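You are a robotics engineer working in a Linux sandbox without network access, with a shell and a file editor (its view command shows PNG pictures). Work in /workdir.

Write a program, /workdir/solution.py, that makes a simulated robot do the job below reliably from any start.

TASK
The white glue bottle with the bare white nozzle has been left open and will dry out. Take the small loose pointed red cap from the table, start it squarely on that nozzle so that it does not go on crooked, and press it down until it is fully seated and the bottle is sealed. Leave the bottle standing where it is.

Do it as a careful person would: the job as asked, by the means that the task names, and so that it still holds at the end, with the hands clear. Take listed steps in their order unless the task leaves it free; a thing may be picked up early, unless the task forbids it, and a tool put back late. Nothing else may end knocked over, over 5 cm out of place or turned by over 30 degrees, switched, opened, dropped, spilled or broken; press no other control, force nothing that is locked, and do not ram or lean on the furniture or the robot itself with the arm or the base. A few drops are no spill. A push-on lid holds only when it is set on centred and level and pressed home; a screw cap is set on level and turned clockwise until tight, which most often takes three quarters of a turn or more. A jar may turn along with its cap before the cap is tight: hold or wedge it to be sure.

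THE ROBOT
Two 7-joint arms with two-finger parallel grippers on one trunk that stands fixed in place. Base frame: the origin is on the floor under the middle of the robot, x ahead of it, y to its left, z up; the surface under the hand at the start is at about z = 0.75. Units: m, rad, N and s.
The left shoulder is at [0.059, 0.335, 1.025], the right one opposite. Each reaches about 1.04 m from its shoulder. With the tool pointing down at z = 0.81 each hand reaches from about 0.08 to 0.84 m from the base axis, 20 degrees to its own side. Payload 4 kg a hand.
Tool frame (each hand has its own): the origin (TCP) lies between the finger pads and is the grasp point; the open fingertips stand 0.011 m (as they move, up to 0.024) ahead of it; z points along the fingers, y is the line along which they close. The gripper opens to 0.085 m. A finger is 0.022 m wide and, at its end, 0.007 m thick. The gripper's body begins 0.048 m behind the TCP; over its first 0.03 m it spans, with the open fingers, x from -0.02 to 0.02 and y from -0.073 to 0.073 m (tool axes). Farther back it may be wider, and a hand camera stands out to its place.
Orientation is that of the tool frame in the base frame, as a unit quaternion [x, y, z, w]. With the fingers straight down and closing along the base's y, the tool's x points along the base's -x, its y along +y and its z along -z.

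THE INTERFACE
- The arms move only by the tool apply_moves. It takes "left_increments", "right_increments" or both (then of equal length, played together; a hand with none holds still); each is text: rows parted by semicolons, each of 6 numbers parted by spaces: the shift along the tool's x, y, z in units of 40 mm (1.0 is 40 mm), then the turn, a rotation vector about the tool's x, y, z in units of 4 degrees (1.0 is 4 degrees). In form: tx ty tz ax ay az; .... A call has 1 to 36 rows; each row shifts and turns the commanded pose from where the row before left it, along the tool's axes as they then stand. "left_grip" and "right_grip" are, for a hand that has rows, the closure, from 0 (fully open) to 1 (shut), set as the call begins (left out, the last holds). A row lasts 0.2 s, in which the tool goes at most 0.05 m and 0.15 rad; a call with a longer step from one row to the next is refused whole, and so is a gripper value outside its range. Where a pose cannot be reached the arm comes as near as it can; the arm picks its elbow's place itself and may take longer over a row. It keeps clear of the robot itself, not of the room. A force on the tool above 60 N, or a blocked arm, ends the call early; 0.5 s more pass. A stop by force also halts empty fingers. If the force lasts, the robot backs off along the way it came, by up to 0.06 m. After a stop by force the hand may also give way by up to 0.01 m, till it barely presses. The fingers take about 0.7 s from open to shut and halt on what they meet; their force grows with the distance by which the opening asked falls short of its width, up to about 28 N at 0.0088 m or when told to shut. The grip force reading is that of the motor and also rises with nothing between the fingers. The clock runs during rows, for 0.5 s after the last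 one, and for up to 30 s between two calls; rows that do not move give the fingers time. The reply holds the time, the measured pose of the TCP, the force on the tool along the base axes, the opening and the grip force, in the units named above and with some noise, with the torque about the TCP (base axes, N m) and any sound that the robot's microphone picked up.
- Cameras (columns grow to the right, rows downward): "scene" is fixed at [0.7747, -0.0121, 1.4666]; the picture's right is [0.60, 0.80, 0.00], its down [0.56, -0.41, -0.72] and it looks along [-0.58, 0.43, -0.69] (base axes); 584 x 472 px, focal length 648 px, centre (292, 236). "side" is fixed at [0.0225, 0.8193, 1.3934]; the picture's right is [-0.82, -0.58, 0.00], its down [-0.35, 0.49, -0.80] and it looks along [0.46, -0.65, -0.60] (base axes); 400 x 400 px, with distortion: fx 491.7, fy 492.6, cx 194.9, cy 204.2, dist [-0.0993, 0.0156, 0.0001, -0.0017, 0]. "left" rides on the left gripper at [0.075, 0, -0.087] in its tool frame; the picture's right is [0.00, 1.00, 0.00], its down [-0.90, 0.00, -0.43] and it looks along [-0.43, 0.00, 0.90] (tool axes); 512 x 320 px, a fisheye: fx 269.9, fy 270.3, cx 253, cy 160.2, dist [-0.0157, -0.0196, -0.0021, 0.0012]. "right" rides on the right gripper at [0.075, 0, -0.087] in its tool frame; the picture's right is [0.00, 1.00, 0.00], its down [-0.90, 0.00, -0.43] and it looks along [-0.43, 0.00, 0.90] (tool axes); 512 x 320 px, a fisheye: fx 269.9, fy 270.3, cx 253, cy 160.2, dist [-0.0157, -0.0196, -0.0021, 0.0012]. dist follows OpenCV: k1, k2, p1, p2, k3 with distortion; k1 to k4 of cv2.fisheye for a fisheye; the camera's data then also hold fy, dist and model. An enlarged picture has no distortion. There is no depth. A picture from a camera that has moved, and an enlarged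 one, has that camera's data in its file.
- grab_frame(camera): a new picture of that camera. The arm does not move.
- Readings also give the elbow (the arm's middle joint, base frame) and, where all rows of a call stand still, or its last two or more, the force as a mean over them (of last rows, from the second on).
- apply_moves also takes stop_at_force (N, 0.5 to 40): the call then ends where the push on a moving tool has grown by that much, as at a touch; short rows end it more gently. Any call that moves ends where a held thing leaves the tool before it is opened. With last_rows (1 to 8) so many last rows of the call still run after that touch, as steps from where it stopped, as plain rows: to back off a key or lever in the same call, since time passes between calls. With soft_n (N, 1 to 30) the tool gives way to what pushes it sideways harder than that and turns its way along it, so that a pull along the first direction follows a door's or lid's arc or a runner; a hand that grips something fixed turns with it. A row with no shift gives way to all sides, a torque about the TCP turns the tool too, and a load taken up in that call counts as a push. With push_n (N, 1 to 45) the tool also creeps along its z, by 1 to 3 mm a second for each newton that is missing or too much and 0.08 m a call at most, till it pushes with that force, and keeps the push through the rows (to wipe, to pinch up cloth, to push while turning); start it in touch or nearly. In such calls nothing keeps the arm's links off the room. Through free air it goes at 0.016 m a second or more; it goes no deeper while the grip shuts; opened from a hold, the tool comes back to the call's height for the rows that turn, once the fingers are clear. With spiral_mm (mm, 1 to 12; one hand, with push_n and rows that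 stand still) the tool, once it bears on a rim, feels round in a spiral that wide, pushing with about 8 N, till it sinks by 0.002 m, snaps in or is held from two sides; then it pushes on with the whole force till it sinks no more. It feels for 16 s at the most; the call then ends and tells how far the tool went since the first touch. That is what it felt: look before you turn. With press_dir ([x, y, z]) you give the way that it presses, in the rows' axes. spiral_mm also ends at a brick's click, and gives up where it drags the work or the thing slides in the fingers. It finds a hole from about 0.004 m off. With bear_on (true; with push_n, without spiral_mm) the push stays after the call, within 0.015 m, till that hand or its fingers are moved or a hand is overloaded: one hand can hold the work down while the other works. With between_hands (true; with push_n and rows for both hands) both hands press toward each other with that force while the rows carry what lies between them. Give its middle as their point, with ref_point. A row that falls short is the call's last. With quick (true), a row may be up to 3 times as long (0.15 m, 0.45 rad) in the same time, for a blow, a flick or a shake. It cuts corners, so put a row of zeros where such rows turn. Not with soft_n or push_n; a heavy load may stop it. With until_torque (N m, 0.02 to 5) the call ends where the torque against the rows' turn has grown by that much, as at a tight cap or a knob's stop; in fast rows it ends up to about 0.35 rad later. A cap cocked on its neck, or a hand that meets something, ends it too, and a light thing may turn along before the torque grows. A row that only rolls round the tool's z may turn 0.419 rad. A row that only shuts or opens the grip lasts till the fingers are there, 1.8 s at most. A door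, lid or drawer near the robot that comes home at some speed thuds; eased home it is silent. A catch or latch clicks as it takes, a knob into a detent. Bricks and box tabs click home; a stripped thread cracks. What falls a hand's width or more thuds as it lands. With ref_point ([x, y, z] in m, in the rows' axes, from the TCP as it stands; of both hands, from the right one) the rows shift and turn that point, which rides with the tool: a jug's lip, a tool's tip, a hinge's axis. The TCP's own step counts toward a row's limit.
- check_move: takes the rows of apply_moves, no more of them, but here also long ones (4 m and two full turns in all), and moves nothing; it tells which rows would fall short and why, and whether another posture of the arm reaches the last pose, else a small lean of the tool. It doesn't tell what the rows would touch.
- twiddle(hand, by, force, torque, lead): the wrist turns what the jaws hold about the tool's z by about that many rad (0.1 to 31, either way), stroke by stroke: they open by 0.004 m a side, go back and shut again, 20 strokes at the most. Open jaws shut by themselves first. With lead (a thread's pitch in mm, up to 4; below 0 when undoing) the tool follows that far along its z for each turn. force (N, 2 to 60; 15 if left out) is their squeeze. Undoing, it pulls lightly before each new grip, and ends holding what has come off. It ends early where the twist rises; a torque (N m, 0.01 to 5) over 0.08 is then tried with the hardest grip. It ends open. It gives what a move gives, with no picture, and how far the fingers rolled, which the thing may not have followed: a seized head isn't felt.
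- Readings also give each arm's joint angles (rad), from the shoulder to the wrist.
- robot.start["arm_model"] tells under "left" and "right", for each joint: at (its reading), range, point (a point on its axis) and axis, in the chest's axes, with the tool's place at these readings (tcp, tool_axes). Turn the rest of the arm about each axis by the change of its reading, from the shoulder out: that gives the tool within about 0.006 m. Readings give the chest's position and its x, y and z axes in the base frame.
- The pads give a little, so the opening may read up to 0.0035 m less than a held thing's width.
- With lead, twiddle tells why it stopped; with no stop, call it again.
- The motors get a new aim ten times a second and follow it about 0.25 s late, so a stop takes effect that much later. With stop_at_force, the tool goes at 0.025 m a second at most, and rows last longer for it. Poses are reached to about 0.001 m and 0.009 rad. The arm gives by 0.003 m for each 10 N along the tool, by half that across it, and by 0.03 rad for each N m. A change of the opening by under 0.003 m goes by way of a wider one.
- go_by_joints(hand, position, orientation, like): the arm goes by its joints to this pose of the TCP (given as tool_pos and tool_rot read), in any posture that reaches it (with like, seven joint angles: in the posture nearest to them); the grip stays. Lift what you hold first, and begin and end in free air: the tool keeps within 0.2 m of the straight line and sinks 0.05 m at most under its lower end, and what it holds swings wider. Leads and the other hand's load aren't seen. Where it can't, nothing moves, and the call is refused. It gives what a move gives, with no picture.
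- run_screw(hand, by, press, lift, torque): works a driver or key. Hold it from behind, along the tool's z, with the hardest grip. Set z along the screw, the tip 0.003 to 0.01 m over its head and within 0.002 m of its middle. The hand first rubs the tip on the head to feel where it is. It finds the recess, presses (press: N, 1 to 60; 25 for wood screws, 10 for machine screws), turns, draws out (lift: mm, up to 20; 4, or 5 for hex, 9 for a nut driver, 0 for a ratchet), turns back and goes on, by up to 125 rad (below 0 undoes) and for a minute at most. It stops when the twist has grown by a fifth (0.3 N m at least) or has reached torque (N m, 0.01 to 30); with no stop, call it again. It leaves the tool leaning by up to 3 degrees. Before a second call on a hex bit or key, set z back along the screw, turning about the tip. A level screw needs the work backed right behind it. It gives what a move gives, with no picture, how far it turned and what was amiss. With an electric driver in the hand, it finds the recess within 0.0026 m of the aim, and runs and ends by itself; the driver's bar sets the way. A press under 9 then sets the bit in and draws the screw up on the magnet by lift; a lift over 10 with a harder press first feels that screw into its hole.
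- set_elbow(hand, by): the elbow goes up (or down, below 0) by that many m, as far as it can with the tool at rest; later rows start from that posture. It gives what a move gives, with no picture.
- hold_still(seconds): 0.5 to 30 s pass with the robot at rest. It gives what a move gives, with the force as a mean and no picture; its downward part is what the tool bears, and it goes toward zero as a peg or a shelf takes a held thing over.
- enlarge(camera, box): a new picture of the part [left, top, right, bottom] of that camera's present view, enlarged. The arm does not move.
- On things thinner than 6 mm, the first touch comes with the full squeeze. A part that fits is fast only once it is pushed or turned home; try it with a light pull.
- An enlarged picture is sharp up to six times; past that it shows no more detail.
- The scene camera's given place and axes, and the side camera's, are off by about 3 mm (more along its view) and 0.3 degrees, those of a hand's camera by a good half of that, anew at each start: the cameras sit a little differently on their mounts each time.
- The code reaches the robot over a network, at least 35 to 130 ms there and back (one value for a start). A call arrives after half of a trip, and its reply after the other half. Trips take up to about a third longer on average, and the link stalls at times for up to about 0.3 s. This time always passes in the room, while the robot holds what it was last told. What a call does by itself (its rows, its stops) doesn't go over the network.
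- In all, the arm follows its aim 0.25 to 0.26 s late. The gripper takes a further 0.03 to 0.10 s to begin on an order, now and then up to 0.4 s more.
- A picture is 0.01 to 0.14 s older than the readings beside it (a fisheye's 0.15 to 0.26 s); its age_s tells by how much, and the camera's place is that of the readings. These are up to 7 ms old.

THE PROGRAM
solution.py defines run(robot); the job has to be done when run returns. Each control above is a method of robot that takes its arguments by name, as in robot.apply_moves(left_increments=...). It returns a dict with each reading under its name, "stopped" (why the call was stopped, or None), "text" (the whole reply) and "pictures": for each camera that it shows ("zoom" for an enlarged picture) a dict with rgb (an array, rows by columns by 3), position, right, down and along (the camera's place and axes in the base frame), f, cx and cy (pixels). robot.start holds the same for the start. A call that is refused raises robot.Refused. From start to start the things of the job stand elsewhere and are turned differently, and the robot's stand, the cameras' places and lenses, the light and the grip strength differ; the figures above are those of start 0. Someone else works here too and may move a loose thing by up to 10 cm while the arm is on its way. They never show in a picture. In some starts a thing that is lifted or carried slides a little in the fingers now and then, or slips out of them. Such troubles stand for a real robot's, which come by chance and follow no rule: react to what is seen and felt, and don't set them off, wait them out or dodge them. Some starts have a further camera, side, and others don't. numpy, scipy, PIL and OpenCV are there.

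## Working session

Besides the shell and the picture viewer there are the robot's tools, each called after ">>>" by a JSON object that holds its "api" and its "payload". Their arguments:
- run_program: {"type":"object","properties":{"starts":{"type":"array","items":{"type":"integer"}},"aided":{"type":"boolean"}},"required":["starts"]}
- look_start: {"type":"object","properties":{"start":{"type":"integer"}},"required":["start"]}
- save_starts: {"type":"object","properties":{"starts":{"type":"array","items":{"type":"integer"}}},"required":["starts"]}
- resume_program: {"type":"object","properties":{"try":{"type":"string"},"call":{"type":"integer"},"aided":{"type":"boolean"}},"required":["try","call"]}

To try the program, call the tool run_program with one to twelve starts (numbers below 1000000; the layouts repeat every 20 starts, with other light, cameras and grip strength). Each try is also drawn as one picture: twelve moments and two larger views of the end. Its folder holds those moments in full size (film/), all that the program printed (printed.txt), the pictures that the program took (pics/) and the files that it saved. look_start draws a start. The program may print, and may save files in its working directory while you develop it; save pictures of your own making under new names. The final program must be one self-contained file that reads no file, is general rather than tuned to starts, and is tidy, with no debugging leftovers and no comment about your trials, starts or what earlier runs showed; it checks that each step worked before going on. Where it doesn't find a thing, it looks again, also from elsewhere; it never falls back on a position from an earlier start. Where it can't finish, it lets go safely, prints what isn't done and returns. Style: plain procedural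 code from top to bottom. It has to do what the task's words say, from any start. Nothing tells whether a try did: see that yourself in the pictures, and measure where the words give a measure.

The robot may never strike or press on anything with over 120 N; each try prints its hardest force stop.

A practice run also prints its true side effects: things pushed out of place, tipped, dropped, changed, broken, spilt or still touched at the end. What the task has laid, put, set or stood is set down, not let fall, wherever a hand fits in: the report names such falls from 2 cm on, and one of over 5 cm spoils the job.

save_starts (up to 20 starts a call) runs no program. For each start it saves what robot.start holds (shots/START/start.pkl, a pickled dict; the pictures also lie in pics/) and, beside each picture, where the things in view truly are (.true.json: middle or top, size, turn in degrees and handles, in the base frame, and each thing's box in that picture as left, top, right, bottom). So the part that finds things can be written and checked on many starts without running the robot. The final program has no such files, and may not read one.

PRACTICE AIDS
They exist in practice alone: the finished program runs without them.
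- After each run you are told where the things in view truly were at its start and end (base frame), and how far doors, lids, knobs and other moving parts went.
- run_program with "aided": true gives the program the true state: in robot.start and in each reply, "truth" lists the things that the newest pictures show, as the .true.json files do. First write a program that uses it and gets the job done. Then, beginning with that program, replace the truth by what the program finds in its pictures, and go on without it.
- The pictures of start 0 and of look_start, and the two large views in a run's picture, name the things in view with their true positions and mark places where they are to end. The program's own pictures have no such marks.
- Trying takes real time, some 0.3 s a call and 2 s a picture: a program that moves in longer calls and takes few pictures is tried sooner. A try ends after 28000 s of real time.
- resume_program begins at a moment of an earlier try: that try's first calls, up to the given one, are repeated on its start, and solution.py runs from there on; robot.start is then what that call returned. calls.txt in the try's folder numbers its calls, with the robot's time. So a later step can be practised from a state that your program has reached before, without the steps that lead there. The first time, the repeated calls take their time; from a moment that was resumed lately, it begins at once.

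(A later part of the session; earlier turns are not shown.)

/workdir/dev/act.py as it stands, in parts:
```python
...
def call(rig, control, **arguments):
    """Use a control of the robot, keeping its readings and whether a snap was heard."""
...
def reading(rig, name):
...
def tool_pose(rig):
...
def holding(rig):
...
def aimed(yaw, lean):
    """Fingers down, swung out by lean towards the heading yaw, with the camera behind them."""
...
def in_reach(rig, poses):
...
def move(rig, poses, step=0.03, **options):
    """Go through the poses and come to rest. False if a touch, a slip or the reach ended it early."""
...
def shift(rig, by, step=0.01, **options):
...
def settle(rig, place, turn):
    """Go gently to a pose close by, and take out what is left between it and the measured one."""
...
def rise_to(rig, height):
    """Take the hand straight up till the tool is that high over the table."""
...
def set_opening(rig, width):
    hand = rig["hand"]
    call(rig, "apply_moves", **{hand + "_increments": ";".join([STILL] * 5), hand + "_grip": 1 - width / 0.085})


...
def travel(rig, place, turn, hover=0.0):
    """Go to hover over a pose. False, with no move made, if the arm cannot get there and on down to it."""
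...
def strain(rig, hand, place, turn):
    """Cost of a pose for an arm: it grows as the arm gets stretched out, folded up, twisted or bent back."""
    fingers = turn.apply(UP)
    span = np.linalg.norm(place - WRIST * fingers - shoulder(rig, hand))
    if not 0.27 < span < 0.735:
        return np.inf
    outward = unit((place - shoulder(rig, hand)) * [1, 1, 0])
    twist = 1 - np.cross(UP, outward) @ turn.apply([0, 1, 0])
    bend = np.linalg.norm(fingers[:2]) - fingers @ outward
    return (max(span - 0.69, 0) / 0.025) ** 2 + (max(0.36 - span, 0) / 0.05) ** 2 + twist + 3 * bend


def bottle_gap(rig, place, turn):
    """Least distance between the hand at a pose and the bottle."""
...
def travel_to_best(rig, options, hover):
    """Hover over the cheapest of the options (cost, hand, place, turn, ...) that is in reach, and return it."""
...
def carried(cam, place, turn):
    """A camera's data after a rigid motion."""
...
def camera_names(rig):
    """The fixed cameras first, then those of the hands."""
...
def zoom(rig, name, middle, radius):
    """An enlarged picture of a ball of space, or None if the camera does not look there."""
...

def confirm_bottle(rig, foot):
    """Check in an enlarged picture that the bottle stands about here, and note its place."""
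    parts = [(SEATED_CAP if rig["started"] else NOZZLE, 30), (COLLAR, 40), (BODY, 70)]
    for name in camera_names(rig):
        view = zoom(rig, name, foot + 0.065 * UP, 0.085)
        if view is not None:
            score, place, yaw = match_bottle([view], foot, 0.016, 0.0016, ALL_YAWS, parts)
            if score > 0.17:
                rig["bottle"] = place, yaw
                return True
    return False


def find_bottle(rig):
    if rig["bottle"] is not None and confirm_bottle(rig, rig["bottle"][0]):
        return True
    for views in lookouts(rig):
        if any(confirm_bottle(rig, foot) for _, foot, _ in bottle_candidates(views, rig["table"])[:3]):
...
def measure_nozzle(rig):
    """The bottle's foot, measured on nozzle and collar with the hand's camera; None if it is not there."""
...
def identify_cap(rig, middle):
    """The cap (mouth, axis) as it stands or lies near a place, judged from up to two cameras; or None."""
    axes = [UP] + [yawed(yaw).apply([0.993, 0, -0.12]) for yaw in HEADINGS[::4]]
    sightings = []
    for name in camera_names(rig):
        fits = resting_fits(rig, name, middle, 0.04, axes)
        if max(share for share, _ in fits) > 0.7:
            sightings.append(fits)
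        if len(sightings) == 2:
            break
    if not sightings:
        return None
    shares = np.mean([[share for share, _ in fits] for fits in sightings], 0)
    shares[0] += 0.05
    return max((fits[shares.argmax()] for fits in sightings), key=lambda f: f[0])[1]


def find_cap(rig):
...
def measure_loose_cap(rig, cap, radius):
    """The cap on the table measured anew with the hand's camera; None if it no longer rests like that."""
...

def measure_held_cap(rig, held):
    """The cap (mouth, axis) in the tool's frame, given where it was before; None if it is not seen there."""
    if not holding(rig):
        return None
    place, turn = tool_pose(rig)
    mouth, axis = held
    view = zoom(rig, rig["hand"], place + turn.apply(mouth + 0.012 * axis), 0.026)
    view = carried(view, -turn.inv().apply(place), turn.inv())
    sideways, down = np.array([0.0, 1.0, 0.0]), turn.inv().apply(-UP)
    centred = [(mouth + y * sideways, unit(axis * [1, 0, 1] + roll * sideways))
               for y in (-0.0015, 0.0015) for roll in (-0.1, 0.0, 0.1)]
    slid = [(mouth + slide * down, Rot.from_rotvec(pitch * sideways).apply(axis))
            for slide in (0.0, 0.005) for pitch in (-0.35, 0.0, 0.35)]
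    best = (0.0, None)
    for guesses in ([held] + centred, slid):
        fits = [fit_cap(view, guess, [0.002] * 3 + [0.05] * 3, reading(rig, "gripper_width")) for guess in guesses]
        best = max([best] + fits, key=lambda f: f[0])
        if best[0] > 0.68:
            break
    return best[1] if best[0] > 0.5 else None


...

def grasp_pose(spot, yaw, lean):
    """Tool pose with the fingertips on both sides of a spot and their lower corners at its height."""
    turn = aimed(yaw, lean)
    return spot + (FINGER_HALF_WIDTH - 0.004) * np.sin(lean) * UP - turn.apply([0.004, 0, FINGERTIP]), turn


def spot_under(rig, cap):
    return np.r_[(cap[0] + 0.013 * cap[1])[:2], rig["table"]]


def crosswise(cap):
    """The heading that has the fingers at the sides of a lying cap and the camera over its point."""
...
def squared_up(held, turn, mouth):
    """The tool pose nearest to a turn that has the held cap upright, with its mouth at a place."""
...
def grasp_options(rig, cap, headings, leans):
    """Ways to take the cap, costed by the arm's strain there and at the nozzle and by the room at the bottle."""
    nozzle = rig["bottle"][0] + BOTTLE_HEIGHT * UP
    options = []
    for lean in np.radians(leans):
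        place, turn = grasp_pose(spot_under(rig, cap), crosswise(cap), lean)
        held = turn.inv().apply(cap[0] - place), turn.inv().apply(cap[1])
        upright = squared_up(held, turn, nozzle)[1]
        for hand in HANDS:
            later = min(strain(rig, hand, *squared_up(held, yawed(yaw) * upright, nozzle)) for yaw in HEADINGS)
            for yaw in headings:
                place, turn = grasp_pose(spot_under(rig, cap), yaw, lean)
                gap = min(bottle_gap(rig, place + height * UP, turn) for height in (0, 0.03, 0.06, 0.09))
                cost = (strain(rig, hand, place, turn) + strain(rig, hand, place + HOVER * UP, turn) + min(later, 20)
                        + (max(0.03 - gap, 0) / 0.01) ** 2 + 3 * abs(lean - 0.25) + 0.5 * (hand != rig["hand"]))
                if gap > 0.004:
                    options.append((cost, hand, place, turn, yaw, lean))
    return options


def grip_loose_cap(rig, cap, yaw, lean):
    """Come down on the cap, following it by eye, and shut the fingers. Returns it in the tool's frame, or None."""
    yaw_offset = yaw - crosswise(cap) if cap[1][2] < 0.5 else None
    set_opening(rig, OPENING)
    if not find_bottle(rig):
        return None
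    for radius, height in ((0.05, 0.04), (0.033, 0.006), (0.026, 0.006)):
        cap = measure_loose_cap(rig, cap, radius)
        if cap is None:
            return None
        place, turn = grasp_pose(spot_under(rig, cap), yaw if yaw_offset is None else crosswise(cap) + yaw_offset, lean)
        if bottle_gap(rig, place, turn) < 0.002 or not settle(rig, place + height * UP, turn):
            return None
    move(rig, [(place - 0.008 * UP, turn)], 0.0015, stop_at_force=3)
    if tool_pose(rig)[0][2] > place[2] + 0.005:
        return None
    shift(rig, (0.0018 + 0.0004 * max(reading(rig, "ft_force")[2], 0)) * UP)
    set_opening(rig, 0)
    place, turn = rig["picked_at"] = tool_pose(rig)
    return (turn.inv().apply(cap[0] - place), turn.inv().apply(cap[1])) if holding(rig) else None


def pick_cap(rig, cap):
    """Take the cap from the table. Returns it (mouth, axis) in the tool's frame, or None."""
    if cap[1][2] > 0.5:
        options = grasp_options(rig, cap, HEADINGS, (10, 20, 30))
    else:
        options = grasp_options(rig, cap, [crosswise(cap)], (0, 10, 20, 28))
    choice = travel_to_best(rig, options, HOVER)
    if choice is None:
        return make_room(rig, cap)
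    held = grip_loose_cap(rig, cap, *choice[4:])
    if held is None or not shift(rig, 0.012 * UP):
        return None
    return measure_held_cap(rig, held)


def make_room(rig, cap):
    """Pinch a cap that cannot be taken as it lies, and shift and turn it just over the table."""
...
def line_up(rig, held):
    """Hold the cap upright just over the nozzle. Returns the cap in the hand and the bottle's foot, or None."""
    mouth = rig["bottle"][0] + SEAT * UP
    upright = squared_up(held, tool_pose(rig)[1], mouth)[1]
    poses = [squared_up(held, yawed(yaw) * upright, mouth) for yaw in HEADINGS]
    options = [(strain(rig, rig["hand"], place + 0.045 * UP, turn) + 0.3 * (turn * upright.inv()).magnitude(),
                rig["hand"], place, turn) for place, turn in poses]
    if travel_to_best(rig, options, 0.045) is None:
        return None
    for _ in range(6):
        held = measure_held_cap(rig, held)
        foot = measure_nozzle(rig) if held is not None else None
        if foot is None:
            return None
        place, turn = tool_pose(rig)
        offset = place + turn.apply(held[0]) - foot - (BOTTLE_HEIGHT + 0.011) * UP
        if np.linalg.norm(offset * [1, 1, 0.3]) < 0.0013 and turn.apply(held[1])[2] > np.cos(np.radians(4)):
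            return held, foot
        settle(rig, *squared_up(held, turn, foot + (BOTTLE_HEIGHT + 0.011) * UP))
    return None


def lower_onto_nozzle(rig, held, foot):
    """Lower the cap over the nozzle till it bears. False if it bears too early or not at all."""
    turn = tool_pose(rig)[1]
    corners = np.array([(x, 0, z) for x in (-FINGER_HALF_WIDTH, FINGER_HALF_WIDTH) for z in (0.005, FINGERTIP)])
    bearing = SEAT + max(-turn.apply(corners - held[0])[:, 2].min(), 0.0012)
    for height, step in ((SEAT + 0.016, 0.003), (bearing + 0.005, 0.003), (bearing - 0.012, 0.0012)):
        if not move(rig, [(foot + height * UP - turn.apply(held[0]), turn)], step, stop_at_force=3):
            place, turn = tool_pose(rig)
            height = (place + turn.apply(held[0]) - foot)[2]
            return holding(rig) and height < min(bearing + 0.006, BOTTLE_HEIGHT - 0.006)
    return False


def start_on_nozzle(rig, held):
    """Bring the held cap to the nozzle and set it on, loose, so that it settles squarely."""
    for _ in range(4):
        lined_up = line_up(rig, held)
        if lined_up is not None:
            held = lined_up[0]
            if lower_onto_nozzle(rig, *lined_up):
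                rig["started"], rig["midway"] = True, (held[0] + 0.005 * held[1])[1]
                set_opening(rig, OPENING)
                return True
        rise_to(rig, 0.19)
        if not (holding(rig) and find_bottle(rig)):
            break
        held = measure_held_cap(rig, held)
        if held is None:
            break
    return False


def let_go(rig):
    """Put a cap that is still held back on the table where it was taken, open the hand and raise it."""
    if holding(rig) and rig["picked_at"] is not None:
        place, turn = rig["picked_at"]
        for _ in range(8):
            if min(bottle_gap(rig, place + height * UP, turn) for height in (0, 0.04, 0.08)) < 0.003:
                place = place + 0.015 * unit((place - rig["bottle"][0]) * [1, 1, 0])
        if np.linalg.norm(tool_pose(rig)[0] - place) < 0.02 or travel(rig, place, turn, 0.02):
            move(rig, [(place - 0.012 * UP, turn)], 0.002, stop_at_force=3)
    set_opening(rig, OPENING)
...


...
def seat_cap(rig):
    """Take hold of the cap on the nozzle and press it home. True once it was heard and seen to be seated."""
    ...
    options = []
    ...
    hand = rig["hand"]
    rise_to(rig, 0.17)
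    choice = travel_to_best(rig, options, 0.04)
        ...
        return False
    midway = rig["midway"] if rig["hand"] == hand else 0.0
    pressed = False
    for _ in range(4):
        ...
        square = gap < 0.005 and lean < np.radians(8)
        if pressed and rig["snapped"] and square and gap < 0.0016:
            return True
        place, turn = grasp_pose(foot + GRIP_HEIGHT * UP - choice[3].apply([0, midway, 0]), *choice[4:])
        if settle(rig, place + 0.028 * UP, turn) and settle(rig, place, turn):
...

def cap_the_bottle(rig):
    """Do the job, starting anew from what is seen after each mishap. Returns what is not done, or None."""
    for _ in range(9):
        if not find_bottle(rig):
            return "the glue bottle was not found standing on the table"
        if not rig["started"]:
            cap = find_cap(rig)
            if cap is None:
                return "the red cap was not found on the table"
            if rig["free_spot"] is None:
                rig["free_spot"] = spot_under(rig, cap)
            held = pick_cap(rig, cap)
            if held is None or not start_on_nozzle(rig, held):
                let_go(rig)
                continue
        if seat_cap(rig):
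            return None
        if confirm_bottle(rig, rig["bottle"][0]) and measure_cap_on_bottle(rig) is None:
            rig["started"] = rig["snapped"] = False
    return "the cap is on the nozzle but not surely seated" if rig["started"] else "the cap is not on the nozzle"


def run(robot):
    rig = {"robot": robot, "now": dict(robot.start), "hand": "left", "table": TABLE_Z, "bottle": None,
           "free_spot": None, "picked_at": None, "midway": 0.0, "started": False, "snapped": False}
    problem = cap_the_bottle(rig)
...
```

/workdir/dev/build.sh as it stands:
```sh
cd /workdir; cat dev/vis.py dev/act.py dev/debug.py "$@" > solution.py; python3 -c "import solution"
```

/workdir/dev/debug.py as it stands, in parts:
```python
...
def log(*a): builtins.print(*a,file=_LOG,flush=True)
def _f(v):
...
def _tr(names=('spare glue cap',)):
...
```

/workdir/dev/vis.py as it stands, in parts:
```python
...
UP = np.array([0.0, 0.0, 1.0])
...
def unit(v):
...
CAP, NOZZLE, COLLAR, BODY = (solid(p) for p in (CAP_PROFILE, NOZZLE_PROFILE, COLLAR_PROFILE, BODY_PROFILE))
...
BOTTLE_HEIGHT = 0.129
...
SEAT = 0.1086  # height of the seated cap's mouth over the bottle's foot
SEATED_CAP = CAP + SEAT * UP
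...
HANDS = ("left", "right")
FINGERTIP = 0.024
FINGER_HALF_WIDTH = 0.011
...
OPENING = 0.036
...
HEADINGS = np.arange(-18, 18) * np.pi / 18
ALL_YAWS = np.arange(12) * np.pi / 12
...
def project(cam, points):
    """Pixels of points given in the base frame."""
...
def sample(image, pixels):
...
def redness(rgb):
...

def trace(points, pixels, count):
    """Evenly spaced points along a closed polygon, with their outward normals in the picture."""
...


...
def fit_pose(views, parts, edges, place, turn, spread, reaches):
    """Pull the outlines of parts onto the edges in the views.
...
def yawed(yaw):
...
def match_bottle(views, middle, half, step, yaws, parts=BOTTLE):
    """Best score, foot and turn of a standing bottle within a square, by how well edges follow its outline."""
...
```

```bash
cd /workdir; python3 - <<'EOF'
s=open('dev/act.py').read()
def rep(a,b):
    global s
    assert s.count(a)==1,(s.count(a),a)
    s=s.replace(a,b)
def fn(name,new):
    global s
    a=s.index("def %s("%name); b=s.find("\n\n\n",a)
    s=s[:a]+new.strip('\n')+(s[b:] if b>0 else '\n')
rep("""    return (max(span - 0.69, 0) / 0.025) ** 2 + (max(0.36 - span, 0) / 0.05) ** 2 + twist + 3 * bend""",
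"""    return (max(span - 0.6, 0) / 0.09) ** 4 + (max(0.36 - span, 0) / 0.05) ** 2 + twist + 3 * bend""")
fn("confirm_bottle",'''
def confirm_bottle(rig, foot):
    """Check in an enlarged picture that the bottle stands about here; note its place and whether the cap is on."""
    tops = (NOZZLE, SEATED_CAP) if rig["picked_at"] is not None and not holding(rig) else (NOZZLE,)
    for name in camera_names(rig):
        view = zoom(rig, name, foot + 0.065 * UP, 0.085)
        if view is None:
            continue
        for top in tops:
            parts = [(top, 30), (COLLAR, 40), (BODY, 70)]
            score, place, yaw = match_bottle([view], foot, 0.016, 0.0016, ALL_YAWS, parts)
            red_top = is_red(view, place + np.outer(np.linspace(0.112, 0.126, 8), UP))
            if score > 0.17 and red_top == (top is SEATED_CAP):
                rig["bottle"], rig["started"] = (place, yaw), red_top
                return True
    return False
''')
fn("fit_cap",'''
def fit_cap(view, guess, spread, grip_width=None):
    """Fit the cap's outline, from a guess (mouth, axis), to a red shape. Returns how well it fits, and the cap.

    With grip_width the view is in the tool's frame, and the pads hide the cap's sides.
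    """
    mouth, axis = guess
    turn = Rot.align_vectors([axis], [UP])[0]
    points = mouth + turn.apply(CAP)
    pinched = (points[:, 2] < FINGERTIP + 0.002) & (np.abs(points[:, 0]) < FINGER_HALF_WIDTH + 0.002)
    if grip_width is not None and pinched.any():
        sides = points[pinched, 1]
        middle = (sides.min() + sides.max()) / 2
        points[pinched, 1] = np.clip(sides, middle - grip_width / 2, middle + grip_width / 2)
    mouth, turn, share = fit_pose([view], [(turn.inv().apply(points - mouth), 100)], cap_edges, mouth, turn, spread,
                                  [0.004, 0.003, 0.002, 0.001, 0.0006, 0.0004, 0.0004])
    return share * is_red(view, mouth + turn.apply(0.6 * CAP[::7] + 0.005 * UP)), (mouth, turn.apply(UP))
''')
rep("""    shares[0] += 0.05
    return max((fits[shares.argmax()] for fits in sightings), key=lambda f: f[0])[1]""",
"""    shares[0] += 0.05
    return max((fits[shares.argmax()] for fits in sightings), key=lambda f: min(f[0], 0.7))[1]""")
fn("measure_held_cap",'''
def measure_held_cap(rig, taken):
    """The cap (mouth, axis) in the tool's frame, given how it was taken; None if it is not seen in the fingers."""
    if not holding(rig):
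        return None
    place, turn = tool_pose(rig)
    mouth, axis = taken
    sideways, down = np.array([0.0, 1.0, 0.0]), turn.inv().apply(-UP)
    view = zoom(rig, rig["hand"], place + turn.apply(mouth + 0.012 * axis + 0.004 * down), 0.03)
    view = carried(view, -turn.inv().apply(place), turn.inv())
    spread = np.r_[0.001 + 0.001 * sideways + 0.003 * np.abs(down), 0.06, 0.04, 0.06]
    rolled = [(mouth + (y + 0.005 * (axis[1] - roll)) * sideways, unit(axis * [1, 0, 1] + roll * sideways))
              for y in (-0.0012, 0.0012) for roll in (-0.14, 0.0, 0.14)]
    slid = [(m + slide * down, a) for m, a in rolled for slide in (0.005, 0.01, 0.015)]
    swung = [(mouth + slide * down, Rot.from_rotvec(pitch * sideways).apply(axis))
             for slide in (0.0, 0.005, 0.01) for pitch in (-0.4, 0.4)]
    best = (0.0, None)
    for guesses, enough in (([taken] + rolled, 0.75), (slid, 0.6), (swung, 0.5)):
        best = max([best] + [fit_cap(view, guess, spread, reading(rig, "gripper_width")) for guess in guesses],
                   key=lambda fit: fit[0])
        if best[0] > enough:
            return best[1]
    return None
''')
fn("grasp_pose",'''
def grasp_pose(spot, yaw, lean):
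    """Tool pose with the fingertips on both sides of a spot and their lower corners at its height."""
    turn, off_centre = aimed(yaw, lean), 0.005 * np.sin(lean)
    return spot + (FINGER_HALF_WIDTH - off_centre) * np.sin(lean) * UP - turn.apply([off_centre, 0, FINGERTIP]), turn
''')
rep("(cap[0] + 0.013 * cap[1])[:2]","(cap[0] + 0.009 * cap[1])[:2]")
rep("nozzle = rig[\"bottle\"][0] + BOTTLE_HEIGHT * UP\n","nozzle = rig[\"bottle\"][0] + (SEAT + 0.045) * UP\n")
fn("grip_loose_cap",'''
def grip_loose_cap(rig, cap, yaw, lean):
    """Come down on the cap by eye, feel for the table and shut the fingers. Returns the cap in the tool's frame.

    None if the cap or the bottle is no longer where it was, or if the fingers did not get the cap.
    """
    planned_cap, planned_foot = cap, rig["bottle"][0]
    set_opening(rig, OPENING)
    if not find_bottle(rig) or np.linalg.norm(rig["bottle"][0] - planned_foot) > 0.015:
        return None
    for radius, height in ((0.05, 0.04), (0.033, 0.006), (0.026, 0.006)):
        cap = measure_loose_cap(rig, cap, radius)
        if cap is None or np.linalg.norm(cap[0] - planned_cap[0]) > 0.022:
            return None
        rolled_on = crosswise(cap) - crosswise(planned_cap) if cap[1][2] < 0.5 else 0.0
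        place, turn = grasp_pose(spot_under(rig, cap), yaw + rolled_on, lean)
        if not settle(rig, place + height * UP, turn):
            return None
    move(rig, [(place - 0.008 * UP, turn)], 0.0015, stop_at_force=3)
    if tool_pose(rig)[0][2] > place[2] + 0.005:
        return None
    shift(rig, (0.0016 + 0.0004 * max(reading(rig, "ft_force")[2], 0)) * UP)
    set_opening(rig, 0)
    place, turn = rig["picked_at"] = tool_pose(rig)
    mouth = cap[0] + (rig["table"] + 0.0083 * np.linalg.norm(cap[1][:2]) - cap[0][2]) * UP * 0
    return (turn.inv().apply(mouth - place), turn.inv().apply(cap[1])) if holding(rig) else None
''')
rep('''    mouth = cap[0] + (rig["table"] + 0.0083 * np.linalg.norm(cap[1][:2]) - cap[0][2]) * UP * 0
    return (turn.inv().apply(mouth - place)''','''    return (turn.inv().apply(cap[0] - place)''')
fn("line_up",'''
def line_up(rig, taken, held):
    """Hold the cap upright just over the nozzle. Returns the cap in the hand and the bottle's foot, or None."""
    mouth = rig["bottle"][0] + SEAT * UP
    upright = squared_up(held, tool_pose(rig)[1], mouth)[1]
    poses = [squared_up(held, yawed(yaw) * upright, mouth) for yaw in HEADINGS]
    options = [(strain(rig, rig["hand"], place + 0.045 * UP, turn) + 0.5 * (turn * upright.inv()).magnitude(),
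                rig["hand"], place, turn) for place, turn in poses]
    if travel_to_best(rig, options, 0.045) is None:
        return None
    for _ in range(6):
        held = measure_held_cap(rig, taken)
        foot = measure_nozzle(rig) if held is not None else None
        if foot is None:
            return None
        place, turn = tool_pose(rig)
        mouth = foot + (BOTTLE_HEIGHT + 0.011) * UP
        lean = np.degrees(np.arccos(turn.apply(held[1])[2]))
        if np.linalg.norm((place + turn.apply(held[0]) - mouth) * [1, 1, 0.2]) < 0.0014 and lean < 8:
            return held, foot
        pose = squared_up(held, turn, mouth)
        settle(rig, *(pose if lean > 4 and in_reach(rig, [pose]) else (mouth - turn.apply(held[0]), turn)))
    return None
''')
fn("lower_onto_nozzle",'''
def lower_onto_nozzle(rig, taken, held, foot):
    """Lower the cap over the nozzle till it bears. False if it bears on the nozzle's tip, or not at all."""
    turn = tool_pose(rig)[1]
    for height, step in ((0.016, 0.003), (0.006, 0.002), (-0.01, 0.0012)):
        if not move(rig, [(foot + (SEAT + height) * UP - turn.apply(held[0]), turn)], step, stop_at_force=3):
            place, turn = tool_pose(rig)
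            if (place + turn.apply(held[0]) - foot)[2] > SEAT + 0.008:
                held = measure_held_cap(rig, taken)
            return held is not None and holding(rig) and (place + turn.apply(held[0]) - foot)[2] < BOTTLE_HEIGHT - 0.007
    return False
''')
fn("start_on_nozzle",'''
def start_on_nozzle(rig, taken):
    """Bring the cap to the nozzle and set it on, loose, so that it settles squarely."""
    held = taken
    for _ in range(3):
        lined_up = line_up(rig, taken, held)
        if lined_up is not None and lower_onto_nozzle(rig, taken, *lined_up):
            set_opening(rig, OPENING)
            return True
        rise_to(rig, 0.19)
        held = measure_held_cap(rig, taken)
        if held is None or not find_bottle(rig):
            break
    return False
''')
rep('''    return measure_held_cap(rig, held)


def make_room''','''    held = measure_held_cap(rig, held)
    if held is not None:
        rig["midway"][rig["hand"]] = (held[0] + 0.005 * held[1])[1]
    return held


def make_room''')
rep('''    hand = rig["hand"]
    rise_to(rig, 0.17)''','''    rise_to(rig, 0.17)''')
rep('''    midway = rig["midway"] if rig["hand"] == hand else 0.0
''','''    midway = choice[3].apply([0, rig["midway"][rig["hand"]], 0])
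''')
rep("- choice[3].apply([0, midway, 0]), *choice[4:])","- midway, *choice[4:])")
fn("cap_the_bottle",'''
def cap_the_bottle(rig):
    """Do the job, starting anew from what is seen after each mishap. Returns what is not done, or None."""
    misses = 0
    for _ in range(16):
        if not find_bottle(rig):
            return "the glue bottle was not found standing on the table"
        if not rig["started"]:
            rig["snapped"] = False
            cap = find_cap(rig)
            misses = misses + 1 if cap is None else 0
            if misses == 2:
                return "the red cap was not found, so the bottle is still open"
            if cap is not None and rig["free_spot"] is None:
                rig["free_spot"] = spot_under(rig, cap)
            taken = pick_cap(rig, cap) if cap is not None else None
            if taken is None or not start_on_nozzle(rig, taken):
                let_go(rig)
                continue
        if seat_cap(rig):
            return None
    return "the cap is on the nozzle but not surely seated" if rig["started"] else "the cap is not on the nozzle"
''')
rep('"midway": 0.0,','"midway": dict.fromkeys(HANDS, 0.0),\n          ')
open('dev/act.py','w').write(s)
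v=open('dev/vis.py').read()
v=v.replace('''def trace(points''','''def is_red(cam, points):
    """Whether most of these places look red."""
    if "redness" not in cam:
        cam["redness"] = redness(cam["rgb"])
    return bool((sample(cam["redness"], project(cam, points)) > 0.12).mean() > 0.7)


def trace(points''')
open('dev/vis.py','w').write(v)
EOF
cat > dev/sum.py <<'EOF'
import sys,glob,re
for d in sorted(glob.glob('/workdir/runs/%s_start*'%sys.argv[1]),key=lambda x:int(x.split('start')[1])):
    L=open(d+'/log.txt').read().split('\n')
    ev=[]
    for l in L:
        if 'left the tool' in l: ev.append('SLIP')
        elif 'heard: snap' in l: ev.append('snap%.0f'%float(re.findall(r'(-?[\d.]+)\] [\d.]+$',l)[0]))
        elif 'out of reach' in l: ev.append('OOR')
        elif ' find_cap None' in l: ev.append('nocap')
        elif ' find_cap ' in l: ev.append('stand' if re.search(r', (1\.0|0\.99\d*)\]\)',l) else 'LYING')
        elif ' make_room' in l: ev.append('ROOM')
        elif re.search(r' (grip_loose_cap|measure_held_cap|measure_nozzle|measure_cap_on_bottle|travel_to_best|measure_loose_cap) None',l): ev.append(l.split()[1].replace('measure_','')+'-')
        elif 'lower_onto_nozzle False' in l: ev.append('lower-')
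        elif 'measure_cap_on_bottle' in l:
            m=re.search(r'\],([-\d.e]+),([-\d.e]+)\)',l); ev.append('g%.1f/%.0f'%(1000*float(m[1]),57*float(m[2])))
    print(d.split('/')[-1],'noreach%d'%sum('noreach' in l for l in L),' '.join(ev),'|',open(d+'/printed.txt').read().strip()[-45:])
EOF
bash dev/build.sh
```

```text
(no output)
```

>>> {"api": "run_program", "payload": {"starts": [7,5,10,11,12,13], "aided": true}}

```text
start 7: the program ran to its end; ended at 96 s after 71 calls; force stops 0; side effects: none; picture: runs/014_start7/film.png
truly, at the start (base frame, m): spare glue bottle middle [0.496, -0.214, 0.814], turned -148.0 degrees; spare glue cap middle [0.7, 0.007, 0.763], turned 45.0 degrees; batch card middle [0.589, -0.384, 0.75], turned -163.0 degrees; count key middle [0.677, -0.258, 0.804], slid to -0.0 (shut 0.0, open 0.006); rubber stamp middle [0.585, -0.483, 0.789], turned 107.0 degrees; clear key middle [0.693, -0.242, 0.803], slid to -0.0 (shut 0.0, open 0.006); ink pad middle [0.492, -0.513, 0.758], turned 45.0 degrees; tally counter middle [0.686, -0.255, 0.773], turned 45.0 degrees; paste cap middle [0.768, -0.182, 0.765], turned 67.0 degrees
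truly, at the end (base frame, m): spare glue bottle middle [0.495, -0.214, 0.814], turned -148.0 degrees; spare glue cap middle [0.495, -0.214, 0.872], turned 12.0 degrees; count key middle [0.677, -0.258, 0.804], slid to -0.0 (shut 0.0, open 0.006); clear key middle [0.693, -0.242, 0.803], slid to -0.0 (shut 0.0, open 0.006); tally counter middle [0.686, -0.255, 0.773], turned 45.0 degrees; batch card middle [0.589, -0.384, 0.75], turned -163.0 degrees; paste cap middle [0.768, -0.182, 0.765], turned 67.0 degrees; rubber stamp middle [0.585, -0.483, 0.789], turned 107.0 degrees; ink pad middle [0.492, -0.513, 0.758], turned 45.0 degrees; paper paste bottle middle [0.821, -0.205, 0.765], turned 67.0 degrees
truly, parts that move: count key slides from 0 (shut) to 6 (open) mm: -0 at the start, -0 to -0 on the way, -0 at the end; clear key slides from 0 (shut) to 6 (open) mm: -0 at the start, -0 to -0 on the way, -0 at the end; tape roll turns from 0 (shut) to 360 (open) degrees: -0 at the start, -0 to -0 on the way, -0 at the end
The cap is seated and the bottle is sealed.

start 5: the program ran to its end; ended at 113 s after 76 calls; force stops 0; side effects: none; picture: runs/014_start5/film.png
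truly, at the start (base frame, m): spare glue bottle middle [0.675, -0.019, 0.814], turned 24.0 degrees; count key middle [0.712, -0.223, 0.804], slid to -0.0 (shut 0.0, open 0.006); clear key middle [0.728, -0.207, 0.803], slid to -0.0 (shut 0.0, open 0.006); tally counter middle [0.721, -0.219, 0.773], turned 45.0 degrees; batch card middle [0.624, -0.349, 0.75], turned -163.0 degrees; paste cap middle [0.803, -0.147, 0.765], turned 67.0 degrees; rubber stamp middle [0.62, -0.448, 0.789], turned 107.0 degrees; spare glue cap middle [0.735, 0.042, 0.763], turned 45.0 degrees; ink pad middle [0.527, -0.478, 0.758], turned 45.0 degrees; paper paste bottle middle [0.856, -0.169, 0.765], turned 67.0 degrees
truly, at the end (base frame, m): spare glue bottle middle [0.675, -0.019, 0.814], turned 24.0 degrees; spare glue cap middle [0.675, -0.019, 0.872], turned 75.0 degrees; clear key middle [0.728, -0.207, 0.803], slid to -0.0 (shut 0.0, open 0.006); count key middle [0.712, -0.223, 0.804], slid to -0.0 (shut 0.0, open 0.006); paste cap middle [0.803, -0.147, 0.765], turned 67.0 degrees; tally counter middle [0.721, -0.219, 0.773], turned 45.0 degrees; paper paste bottle middle [0.856, -0.169, 0.765], turned 67.0 degrees; tape roll middle [0.966, -0.11, 0.802], turned to -0.0 degrees (shut 0.0, open 360.0); tape dispenser middle [0.953, -0.098, 0.782], turned 137.0 degrees; ink pad middle [0.527, -0.478, 0.758], turned 45.0 degrees; batch card middle [0.624, -0.349, 0.75], turned -163.0 degrees; rubber stamp middle [0.62, -0.448, 0.789], turned 107.0 degrees
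truly, parts that move: count key slides from 0 (shut) to 6 (open) mm: -0 at the start, -0 to -0 on the way, -0 at the end; clear key slides from 0 (shut) to 6 (open) mm: -0 at the start, -0 to -0 on the way, -0 at the end; tape roll turns from 0 (shut) to 360 (open) degrees: -0 at the start, -0 to -0 on the way, -0 at the end
The cap is seated and the bottle is sealed.

start 10: the program ran to its end; ended at 98 s after 71 calls; force stops 0; side effects: none; picture: runs/014_start10/film.png
truly, at the start (base frame, m): spare glue bottle middle [0.599, 0.131, 0.814], turned -157.0 degrees; count key middle [0.677, -0.117, 0.804], slid to -0.0 (shut 0.0, open 0.006); clear key middle [0.693, -0.101, 0.803], slid to -0.0 (shut 0.0, open 0.006); tally counter middle [0.686, -0.113, 0.773], turned 45.0 degrees; batch card middle [0.589, -0.243, 0.75], turned -163.0 degrees; rubber stamp middle [0.585, -0.342, 0.789], turned 107.0 degrees; spare glue cap middle [0.7, 0.148, 0.763], turned 45.0 degrees; ink pad middle [0.492, -0.372, 0.758], turned 45.0 degrees; paste cap middle [0.768, -0.041, 0.765], turned 67.0 degrees
truly, at the end (base frame, m): spare glue bottle middle [0.599, 0.131, 0.814], turned -157.0 degrees; spare glue cap middle [0.599, 0.131, 0.872], turned 39.0 degrees; clear key middle [0.693, -0.101, 0.803], slid to -0.0 (shut 0.0, open 0.006); count key middle [0.677, -0.117, 0.804], slid to -0.0 (shut 0.0, open 0.006); paste cap middle [0.768, -0.041, 0.765], turned 67.0 degrees; tally counter middle [0.686, -0.113, 0.773], turned 45.0 degrees; paper paste bottle middle [0.821, -0.063, 0.765], turned 67.0 degrees; ink pad middle [0.492, -0.372, 0.758], turned 45.0 degrees; tape dispenser middle [0.917, 0.008, 0.782], turned 137.0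 degrees; rubber stamp middle [0.585, -0.342, 0.789], turned 107.0 degrees
truly, parts that move: count key slides from 0 (shut) to 6 (open) mm: -0 at the start, -0 to -0 on the way, -0 at the end; clear key slides from 0 (shut) to 6 (open) mm: -0 at the start, -0 to -0 on the way, -0 at the end; tape roll turns from 0 (shut) to 360 (open) degrees: -0 at the start, -0 to -0 on the way, -0 at the end
The cap is seated and the bottle is sealed.

start 11: the program ran to its end; ended at 108 s after 75 calls; force stops 0; side effects: none; picture: runs/014_start11/film.png
truly, at the start (base frame, m): spare glue bottle middle [0.489, -0.1, 0.814], turned 109.0 degrees; count key middle [0.677, -0.188, 0.804], slid to -0.0 (shut 0.0, open 0.006); clear key middle [0.693, -0.171, 0.803], slid to -0.0 (shut 0.0, open 0.006); batch card middle [0.589, -0.313, 0.75], turned -163.0 degrees; tally counter middle [0.686, -0.184, 0.773], turned 45.0 degrees; rubber stamp middle [0.585, -0.412, 0.789], turned 107.0 degrees; ink pad middle [0.492, -0.442, 0.758], turned 45.0 degrees; paste cap middle [0.768, -0.112, 0.765], turned 67.0 degrees; spare glue cap middle [0.7, 0.078, 0.763], turned 45.0 degrees; paper paste bottle middle [0.821, -0.134, 0.765], turned 67.0 degrees
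truly, at the end (base frame, m): spare glue bottle middle [0.488, -0.1, 0.814], turned 109.0 degrees; spare glue cap middle [0.488, -0.1, 0.872], turned 25.0 degrees; count key middle [0.677, -0.188, 0.804], slid to -0.0 (shut 0.0, open 0.006); clear key middle [0.693, -0.171, 0.803], slid to -0.0 (shut 0.0, open 0.006); tally counter middle [0.686, -0.184, 0.773], turned 45.0 degrees; batch card middle [0.589, -0.313, 0.75], turned -163.0 degrees; paste cap middle [0.768, -0.112, 0.765], turned 67.0 degrees; ink pad middle [0.492, -0.442, 0.758], turned 45.0 degrees; rubber stamp middle [0.585, -0.412, 0.789], turned 107.0 degrees; paper paste bottle middle [0.821, -0.134, 0.765], turned 67.0 degrees
truly, parts that move: count key slides from 0 (shut) to 6 (open) mm: -0 at the start, -0 to -0 on the way, -0 at the end; clear key slides from 0 (shut) to 6 (open) mm: -0 at the start, -0 to -0 on the way, -0 at the end; tape roll turns from 0 (shut) to 360 (open) degrees: -0 at the start, -0 to -0 on the way, -0 at the end
The cap is seated and the bottle is sealed.

start 12: the program ran to its end; ended at 95 s after 65 calls; force stops 0; side effects: none; picture: runs/014_start12/film.png
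truly, at the start (base frame, m): spare glue bottle middle [0.357, 0.363, 0.814], turned 127.0 degrees; spare glue cap middle [0.44, 0.5, 0.763], turned 90.0 degrees; batch card middle [0.638, 0.145, 0.75], turned -118.0 degrees; ink pad middle [0.66, -0.015, 0.758], turned 90.0 degrees; paste cap middle [0.622, 0.415, 0.765], turned 112.0 degrees; rubber stamp middle [0.705, 0.072, 0.789], turned 152.0 degrees; clear key middle [0.611, 0.319, 0.803], slid to -0.0 (shut 0.0, open 0.006); tape roll middle [0.71, 0.556, 0.802], turned to -0.0 degrees (shut 0.0, open 360.0); count key middle [0.611, 0.296, 0.804], slid to -0.0 (shut 0.0, open 0.006); tape dispenser middle [0.693, 0.555, 0.782], turned -178.0 degrees; pen cap middle [0.693, 0.598, 0.757], turned 89.0 degrees; paper paste bottle middle [0.675, 0.436, 0.765], turned 112.0 degrees; tally counter middle [0.615, 0.305, 0.773], turned 90.0 degrees
truly, at the end (base frame, m): spare glue bottle middle [0.355, 0.362, 0.814], turned 127.0 degrees; spare glue cap middle [0.355, 0.362, 0.872], turned 78.0 degrees; clear key middle [0.611, 0.319, 0.803], slid to -0.0 (shut 0.0, open 0.006); count key middle [0.611, 0.296, 0.804], slid to -0.0 (shut 0.0, open 0.006); tally counter middle [0.615, 0.305, 0.773], turned 90.0 degrees; paste cap middle [0.622, 0.415, 0.765], turned 112.0 degrees; paper paste bottle middle [0.675, 0.436, 0.765], turned 112.0 degrees; batch card middle [0.638, 0.145, 0.75], turned -118.0 degrees
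truly, parts that move: clear key slides from 0 (shut) to 6 (open) mm: -0 at the start, -0 to -0 on the way, -0 at the end; tape roll turns from 0 (shut) to 360 (open) degrees: -0 at the start, -0 to -0 on the way, -0 at the end; count key slides from 0 (shut) to 6 (open) mm: -0 at the start, -0 to -0 on the way, -0 at the end
The cap is seated and the bottle is sealed.

start 13: the program ran to its end; ended at 126 s after 92 calls; force stops 0; side effects: none; picture: runs/014_start13/film.png
truly, at the start (base frame, m): spare glue bottle middle [0.66, -0.109, 0.814], turned -131.0 degrees; batch card middle [0.589, -0.313, 0.75], turned -163.0 degrees; rubber stamp middle [0.585, -0.412, 0.789], turned 107.0 degrees; count key middle [0.677, -0.188, 0.804], slid to -0.0 (shut 0.0, open 0.006); clear key middle [0.693, -0.171, 0.803], slid to -0.0 (shut 0.0, open 0.006); ink pad middle [0.492, -0.442, 0.758], turned 45.0 degrees; tally counter middle [0.686, -0.184, 0.773], turned 45.0 degrees; spare glue cap middle [0.7, 0.078, 0.763], turned 45.0 degrees
truly, at the end (base frame, m): spare glue bottle middle [0.661, -0.109, 0.814], turned -131.0 degrees; spare glue cap middle [0.661, -0.109, 0.872], turned 50.0 degrees; clear key middle [0.693, -0.171, 0.803], slid to -0.0 (shut 0.0, open 0.006); count key middle [0.677, -0.188, 0.804], slid to -0.0 (shut 0.0, open 0.006); tally counter middle [0.686, -0.184, 0.773], turned 45.0 degrees; paste cap middle [0.768, -0.112, 0.765], turned 67.0 degrees; paper paste bottle middle [0.821, -0.134, 0.765], turned 67.0 degrees; batch card middle [0.589, -0.313, 0.75], turned -163.0 degrees; tape roll middle [0.93, -0.074, 0.802], turned to -0.0 degrees (shut 0.0, open 360.0); tape dispenser middle [0.917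, -0.062, 0.782], turned 137.0 degrees; rubber stamp middle [0.585, -0.412, 0.789], turned 107.0 degrees; pen cap middle [0.948, -0.032, 0.757], turned 44.0 degrees; ink pad middle [0.492, -0.442, 0.758], turned 45.0 degrees; ballpoint pen middle [0.99, -0.067, 0.755], turned 44.0 degrees; banded sleeve middle [0.825, -0.453, 0.787]; banded sleeve middle [0.825, -0.454, 0.789]
truly, parts that move: count key slides from 0 (shut) to 6 (open) mm: -0 at the start, -0 to -0 on the way, -0 at the end; clear key slides from 0 (shut) to 6 (open) mm: -0 at the start, -0 to -0 on the way, -0 at the end; tape roll turns from 0 (shut) to 360 (open) degrees: -0 at the start, -0 to -0 on the way, -0 at the end
The cap is seated and the bottle is sealed.
```

```bash
cd /workdir; python3 dev/sum.py 014
```

```text
014_start5 noreach1 stand g2.1/3 snap11 g0.7/2 | The cap is seated and the bottle is sealed.
014_start7 noreach0 stand g1.4/2 snap8 g0.4/1 | The cap is seated and the bottle is sealed.
014_start10 noreach0 stand g2.1/1 snap10 g0.9/0 | The cap is seated and the bottle is sealed.
014_start11 noreach0 stand g1.9/2 snap10 g0.5/1 | The cap is seated and the bottle is sealed.
014_start12 noreach0 stand g3.4/3 snap7 g0.6/0 | The cap is seated and the bottle is sealed.
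014_start13 noreach0 stand g1.4/1 snap8 g2.1/2 g0.5/1 | The cap is seated and the bottle is sealed.
```

```bash
cd /workdir; for n in 13 12 10; do grep "cap_on_bottle\|press_home" runs/014_start$n/log.txt | cut -c1-160; done; rm -rf /tmp/m; mkdir -p /tmp/m; for n in 13 12 10; do for k in $(grep "cap_on_bottle" runs/014_start$n/log.txt | grep -o '#[0-9]*' | tr -d '#'); do cp runs/014_start$n/fit$(printf %03d $k).jpg /tmp/m/s${n}_$k.jpg; done; done; python3 dev/z.py /tmp/m '*.jpg' 4 420
```

```text
68.4 measure_cap_on_bottle ([0.6605, -0.1068, 0.7525],0.00136,0.0221) #13 sh 86 99  T [0.66, -0.109, 0.873] t0
93.1 press_home None  [0.6537, -0.1065, 0.8909][0.8, 0.0, 3.2] T [0.66, -0.109, 0.872] t0
96.9 measure_cap_on_bottle ([0.66, -0.1065, 0.7517],0.00208,0.0303) #14 sh 63 98  T [0.66, -0.109, 0.872] t0
117.6 press_home None  [0.6534, -0.1062, 0.8917][0.8, -1.4, 2.3] T [0.661, -0.109, 0.872] t0
121.4 measure_cap_on_bottle ([0.6606, -0.1063, 0.7528],0.000549,0.0238) #15 sh 83 98  T [0.661, -0.109, 0.872] t0
73.2 measure_cap_on_bottle ([0.3573, 0.365, 0.7499],0.00335,0.0446) #13 sh 73 100  T [0.357, 0.363, 0.873] t0
86.2 press_home None  [0.352, 0.3616, 0.8901][0.4, -0.4, -2.2] T [0.355, 0.362, 0.874] t0
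89.9 measure_cap_on_bottle ([0.358, 0.3641, 0.7477],0.000565,0.00552) #14 sh 80 100  T [0.355, 0.362, 0.872] t0
72.3 measure_cap_on_bottle ([0.6013, 0.1288, 0.7483],0.00215,0.012) #13 sh 81 99  T [0.599, 0.13, 0.873] t0
89.7 press_home None  [0.5987, 0.1322, 0.8863][-0.8, -0.7, 2.5] T [0.6, 0.131, 0.872] t0
93.5 measure_cap_on_bottle ([0.6012, 0.1293, 0.7484],0.000884,0.00614) #14 sh 84 99  T [0.599, 0.131, 0.872] t0
```

View /tmp/a.png

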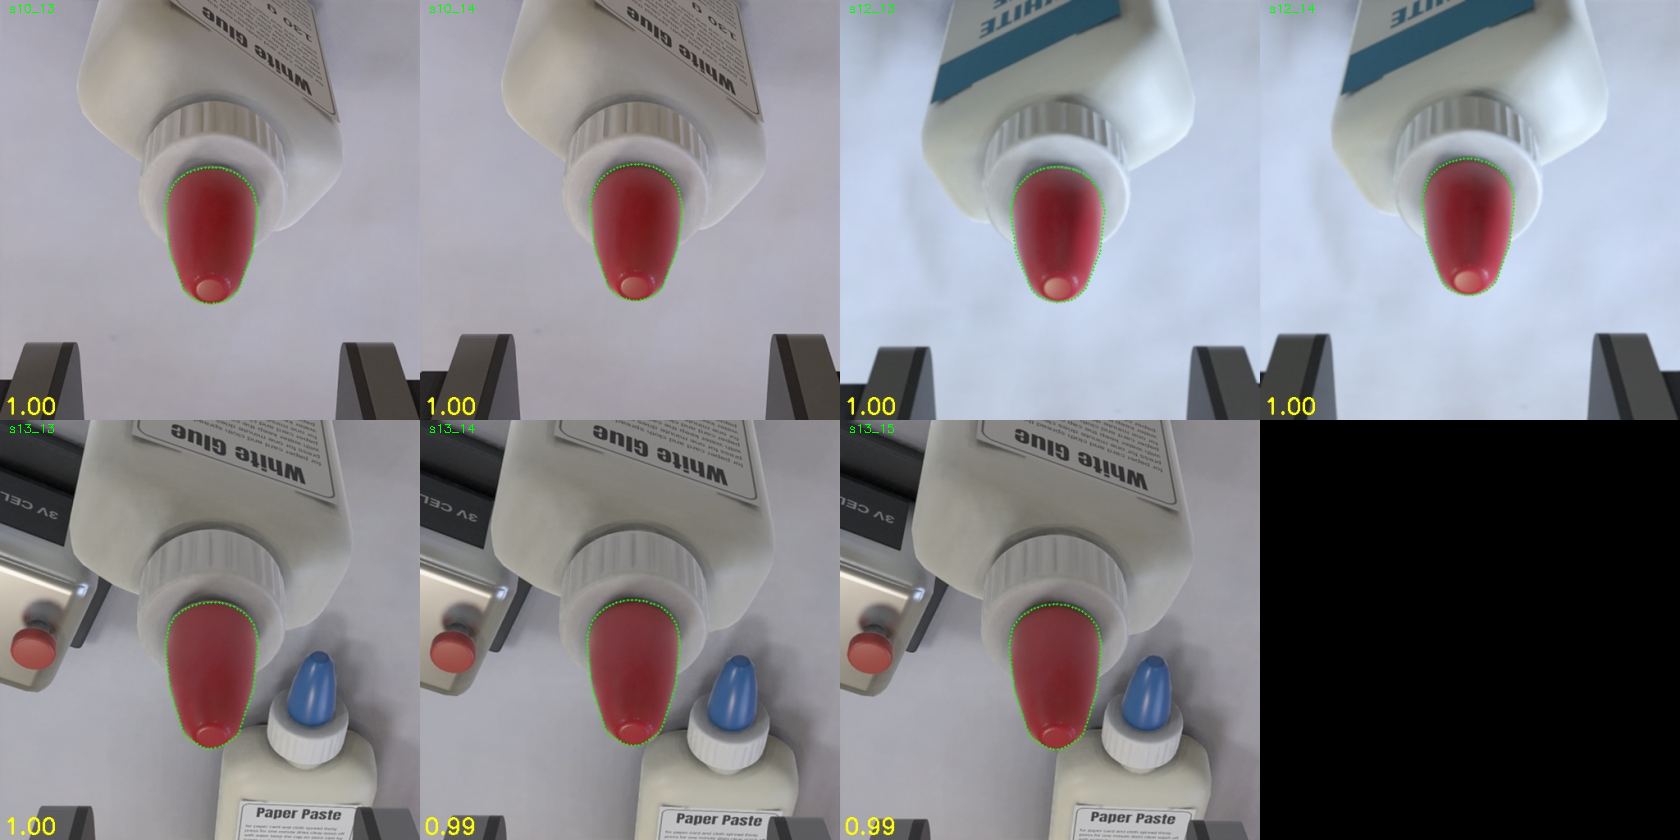

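```bash
cd /workdir; python3 - <<'EOF'
s=open('dev/act.py').read()
s=s.replace("""    for _ in range(6):
        if force > 2.5:
            shift(rig, np.r_[(start - tool_pose(rig)[0])[:2], 0.0004 * (force - 1)])""","""    for _ in range(8):
        if force > 3:
            shift(rig, np.r_[(start - tool_pose(rig)[0])[:2], 0.0003 * force])""")
s=s.replace("""        if pressed and rig["snapped"] and square and gap < 0.0016:""","""        if pressed and rig["snapped"] and square and gap < 0.003:""")
open('dev/act.py','w').write(s)
EOF
cat > dev/inject.py <<'EOF'
_son=start_on_nozzle
_I={'left':1}
def start_on_nozzle(rig,taken):
    if _I['left']<=0: return _son(rig,taken)
    _I['left']-=1
    g=np.random.default_rng(int(abs(sum(rig['robot'].start['left_joint angles']))*1e4)+SEED)
    p,R=tool_pose(rig); foot=rig['bottle'][0]
    for _ in range(40):
        if MODE=='lie':
            f=g.uniform(0,max(0.01,1-0.1/np.linalg.norm((foot-p)[:2]))); q=p+f*(foot-p); q[2]=0.85
            a=g.uniform(0,2*np.pi); T=Rot.from_rotvec(0.8*np.array([np.cos(a),np.sin(a),0]))*R
            if bottle_gap(rig,q,T)<0.02: continue
        else:
            a=g.uniform(0,2*np.pi); m=foot+g.uniform(0.008,0.035)*np.array([np.cos(a),np.sin(a),0])+0.15*UP
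            q,T=squared_up(taken,R,m)
        if travel(rig,q,T): break
    set_opening(rig,OPENING); call(rig,'hold_still',seconds=2); rise_to(rig,0.2)
    log('INJECT',_f(q),_tr(('spare glue cap','spare glue bottle')))
    return False
EOF
echo "MODE='lie'; SEED=0" > dev/mode.py; bash dev/build.sh dev/inject.py dev/mode.py
```

```text
(no output)
```

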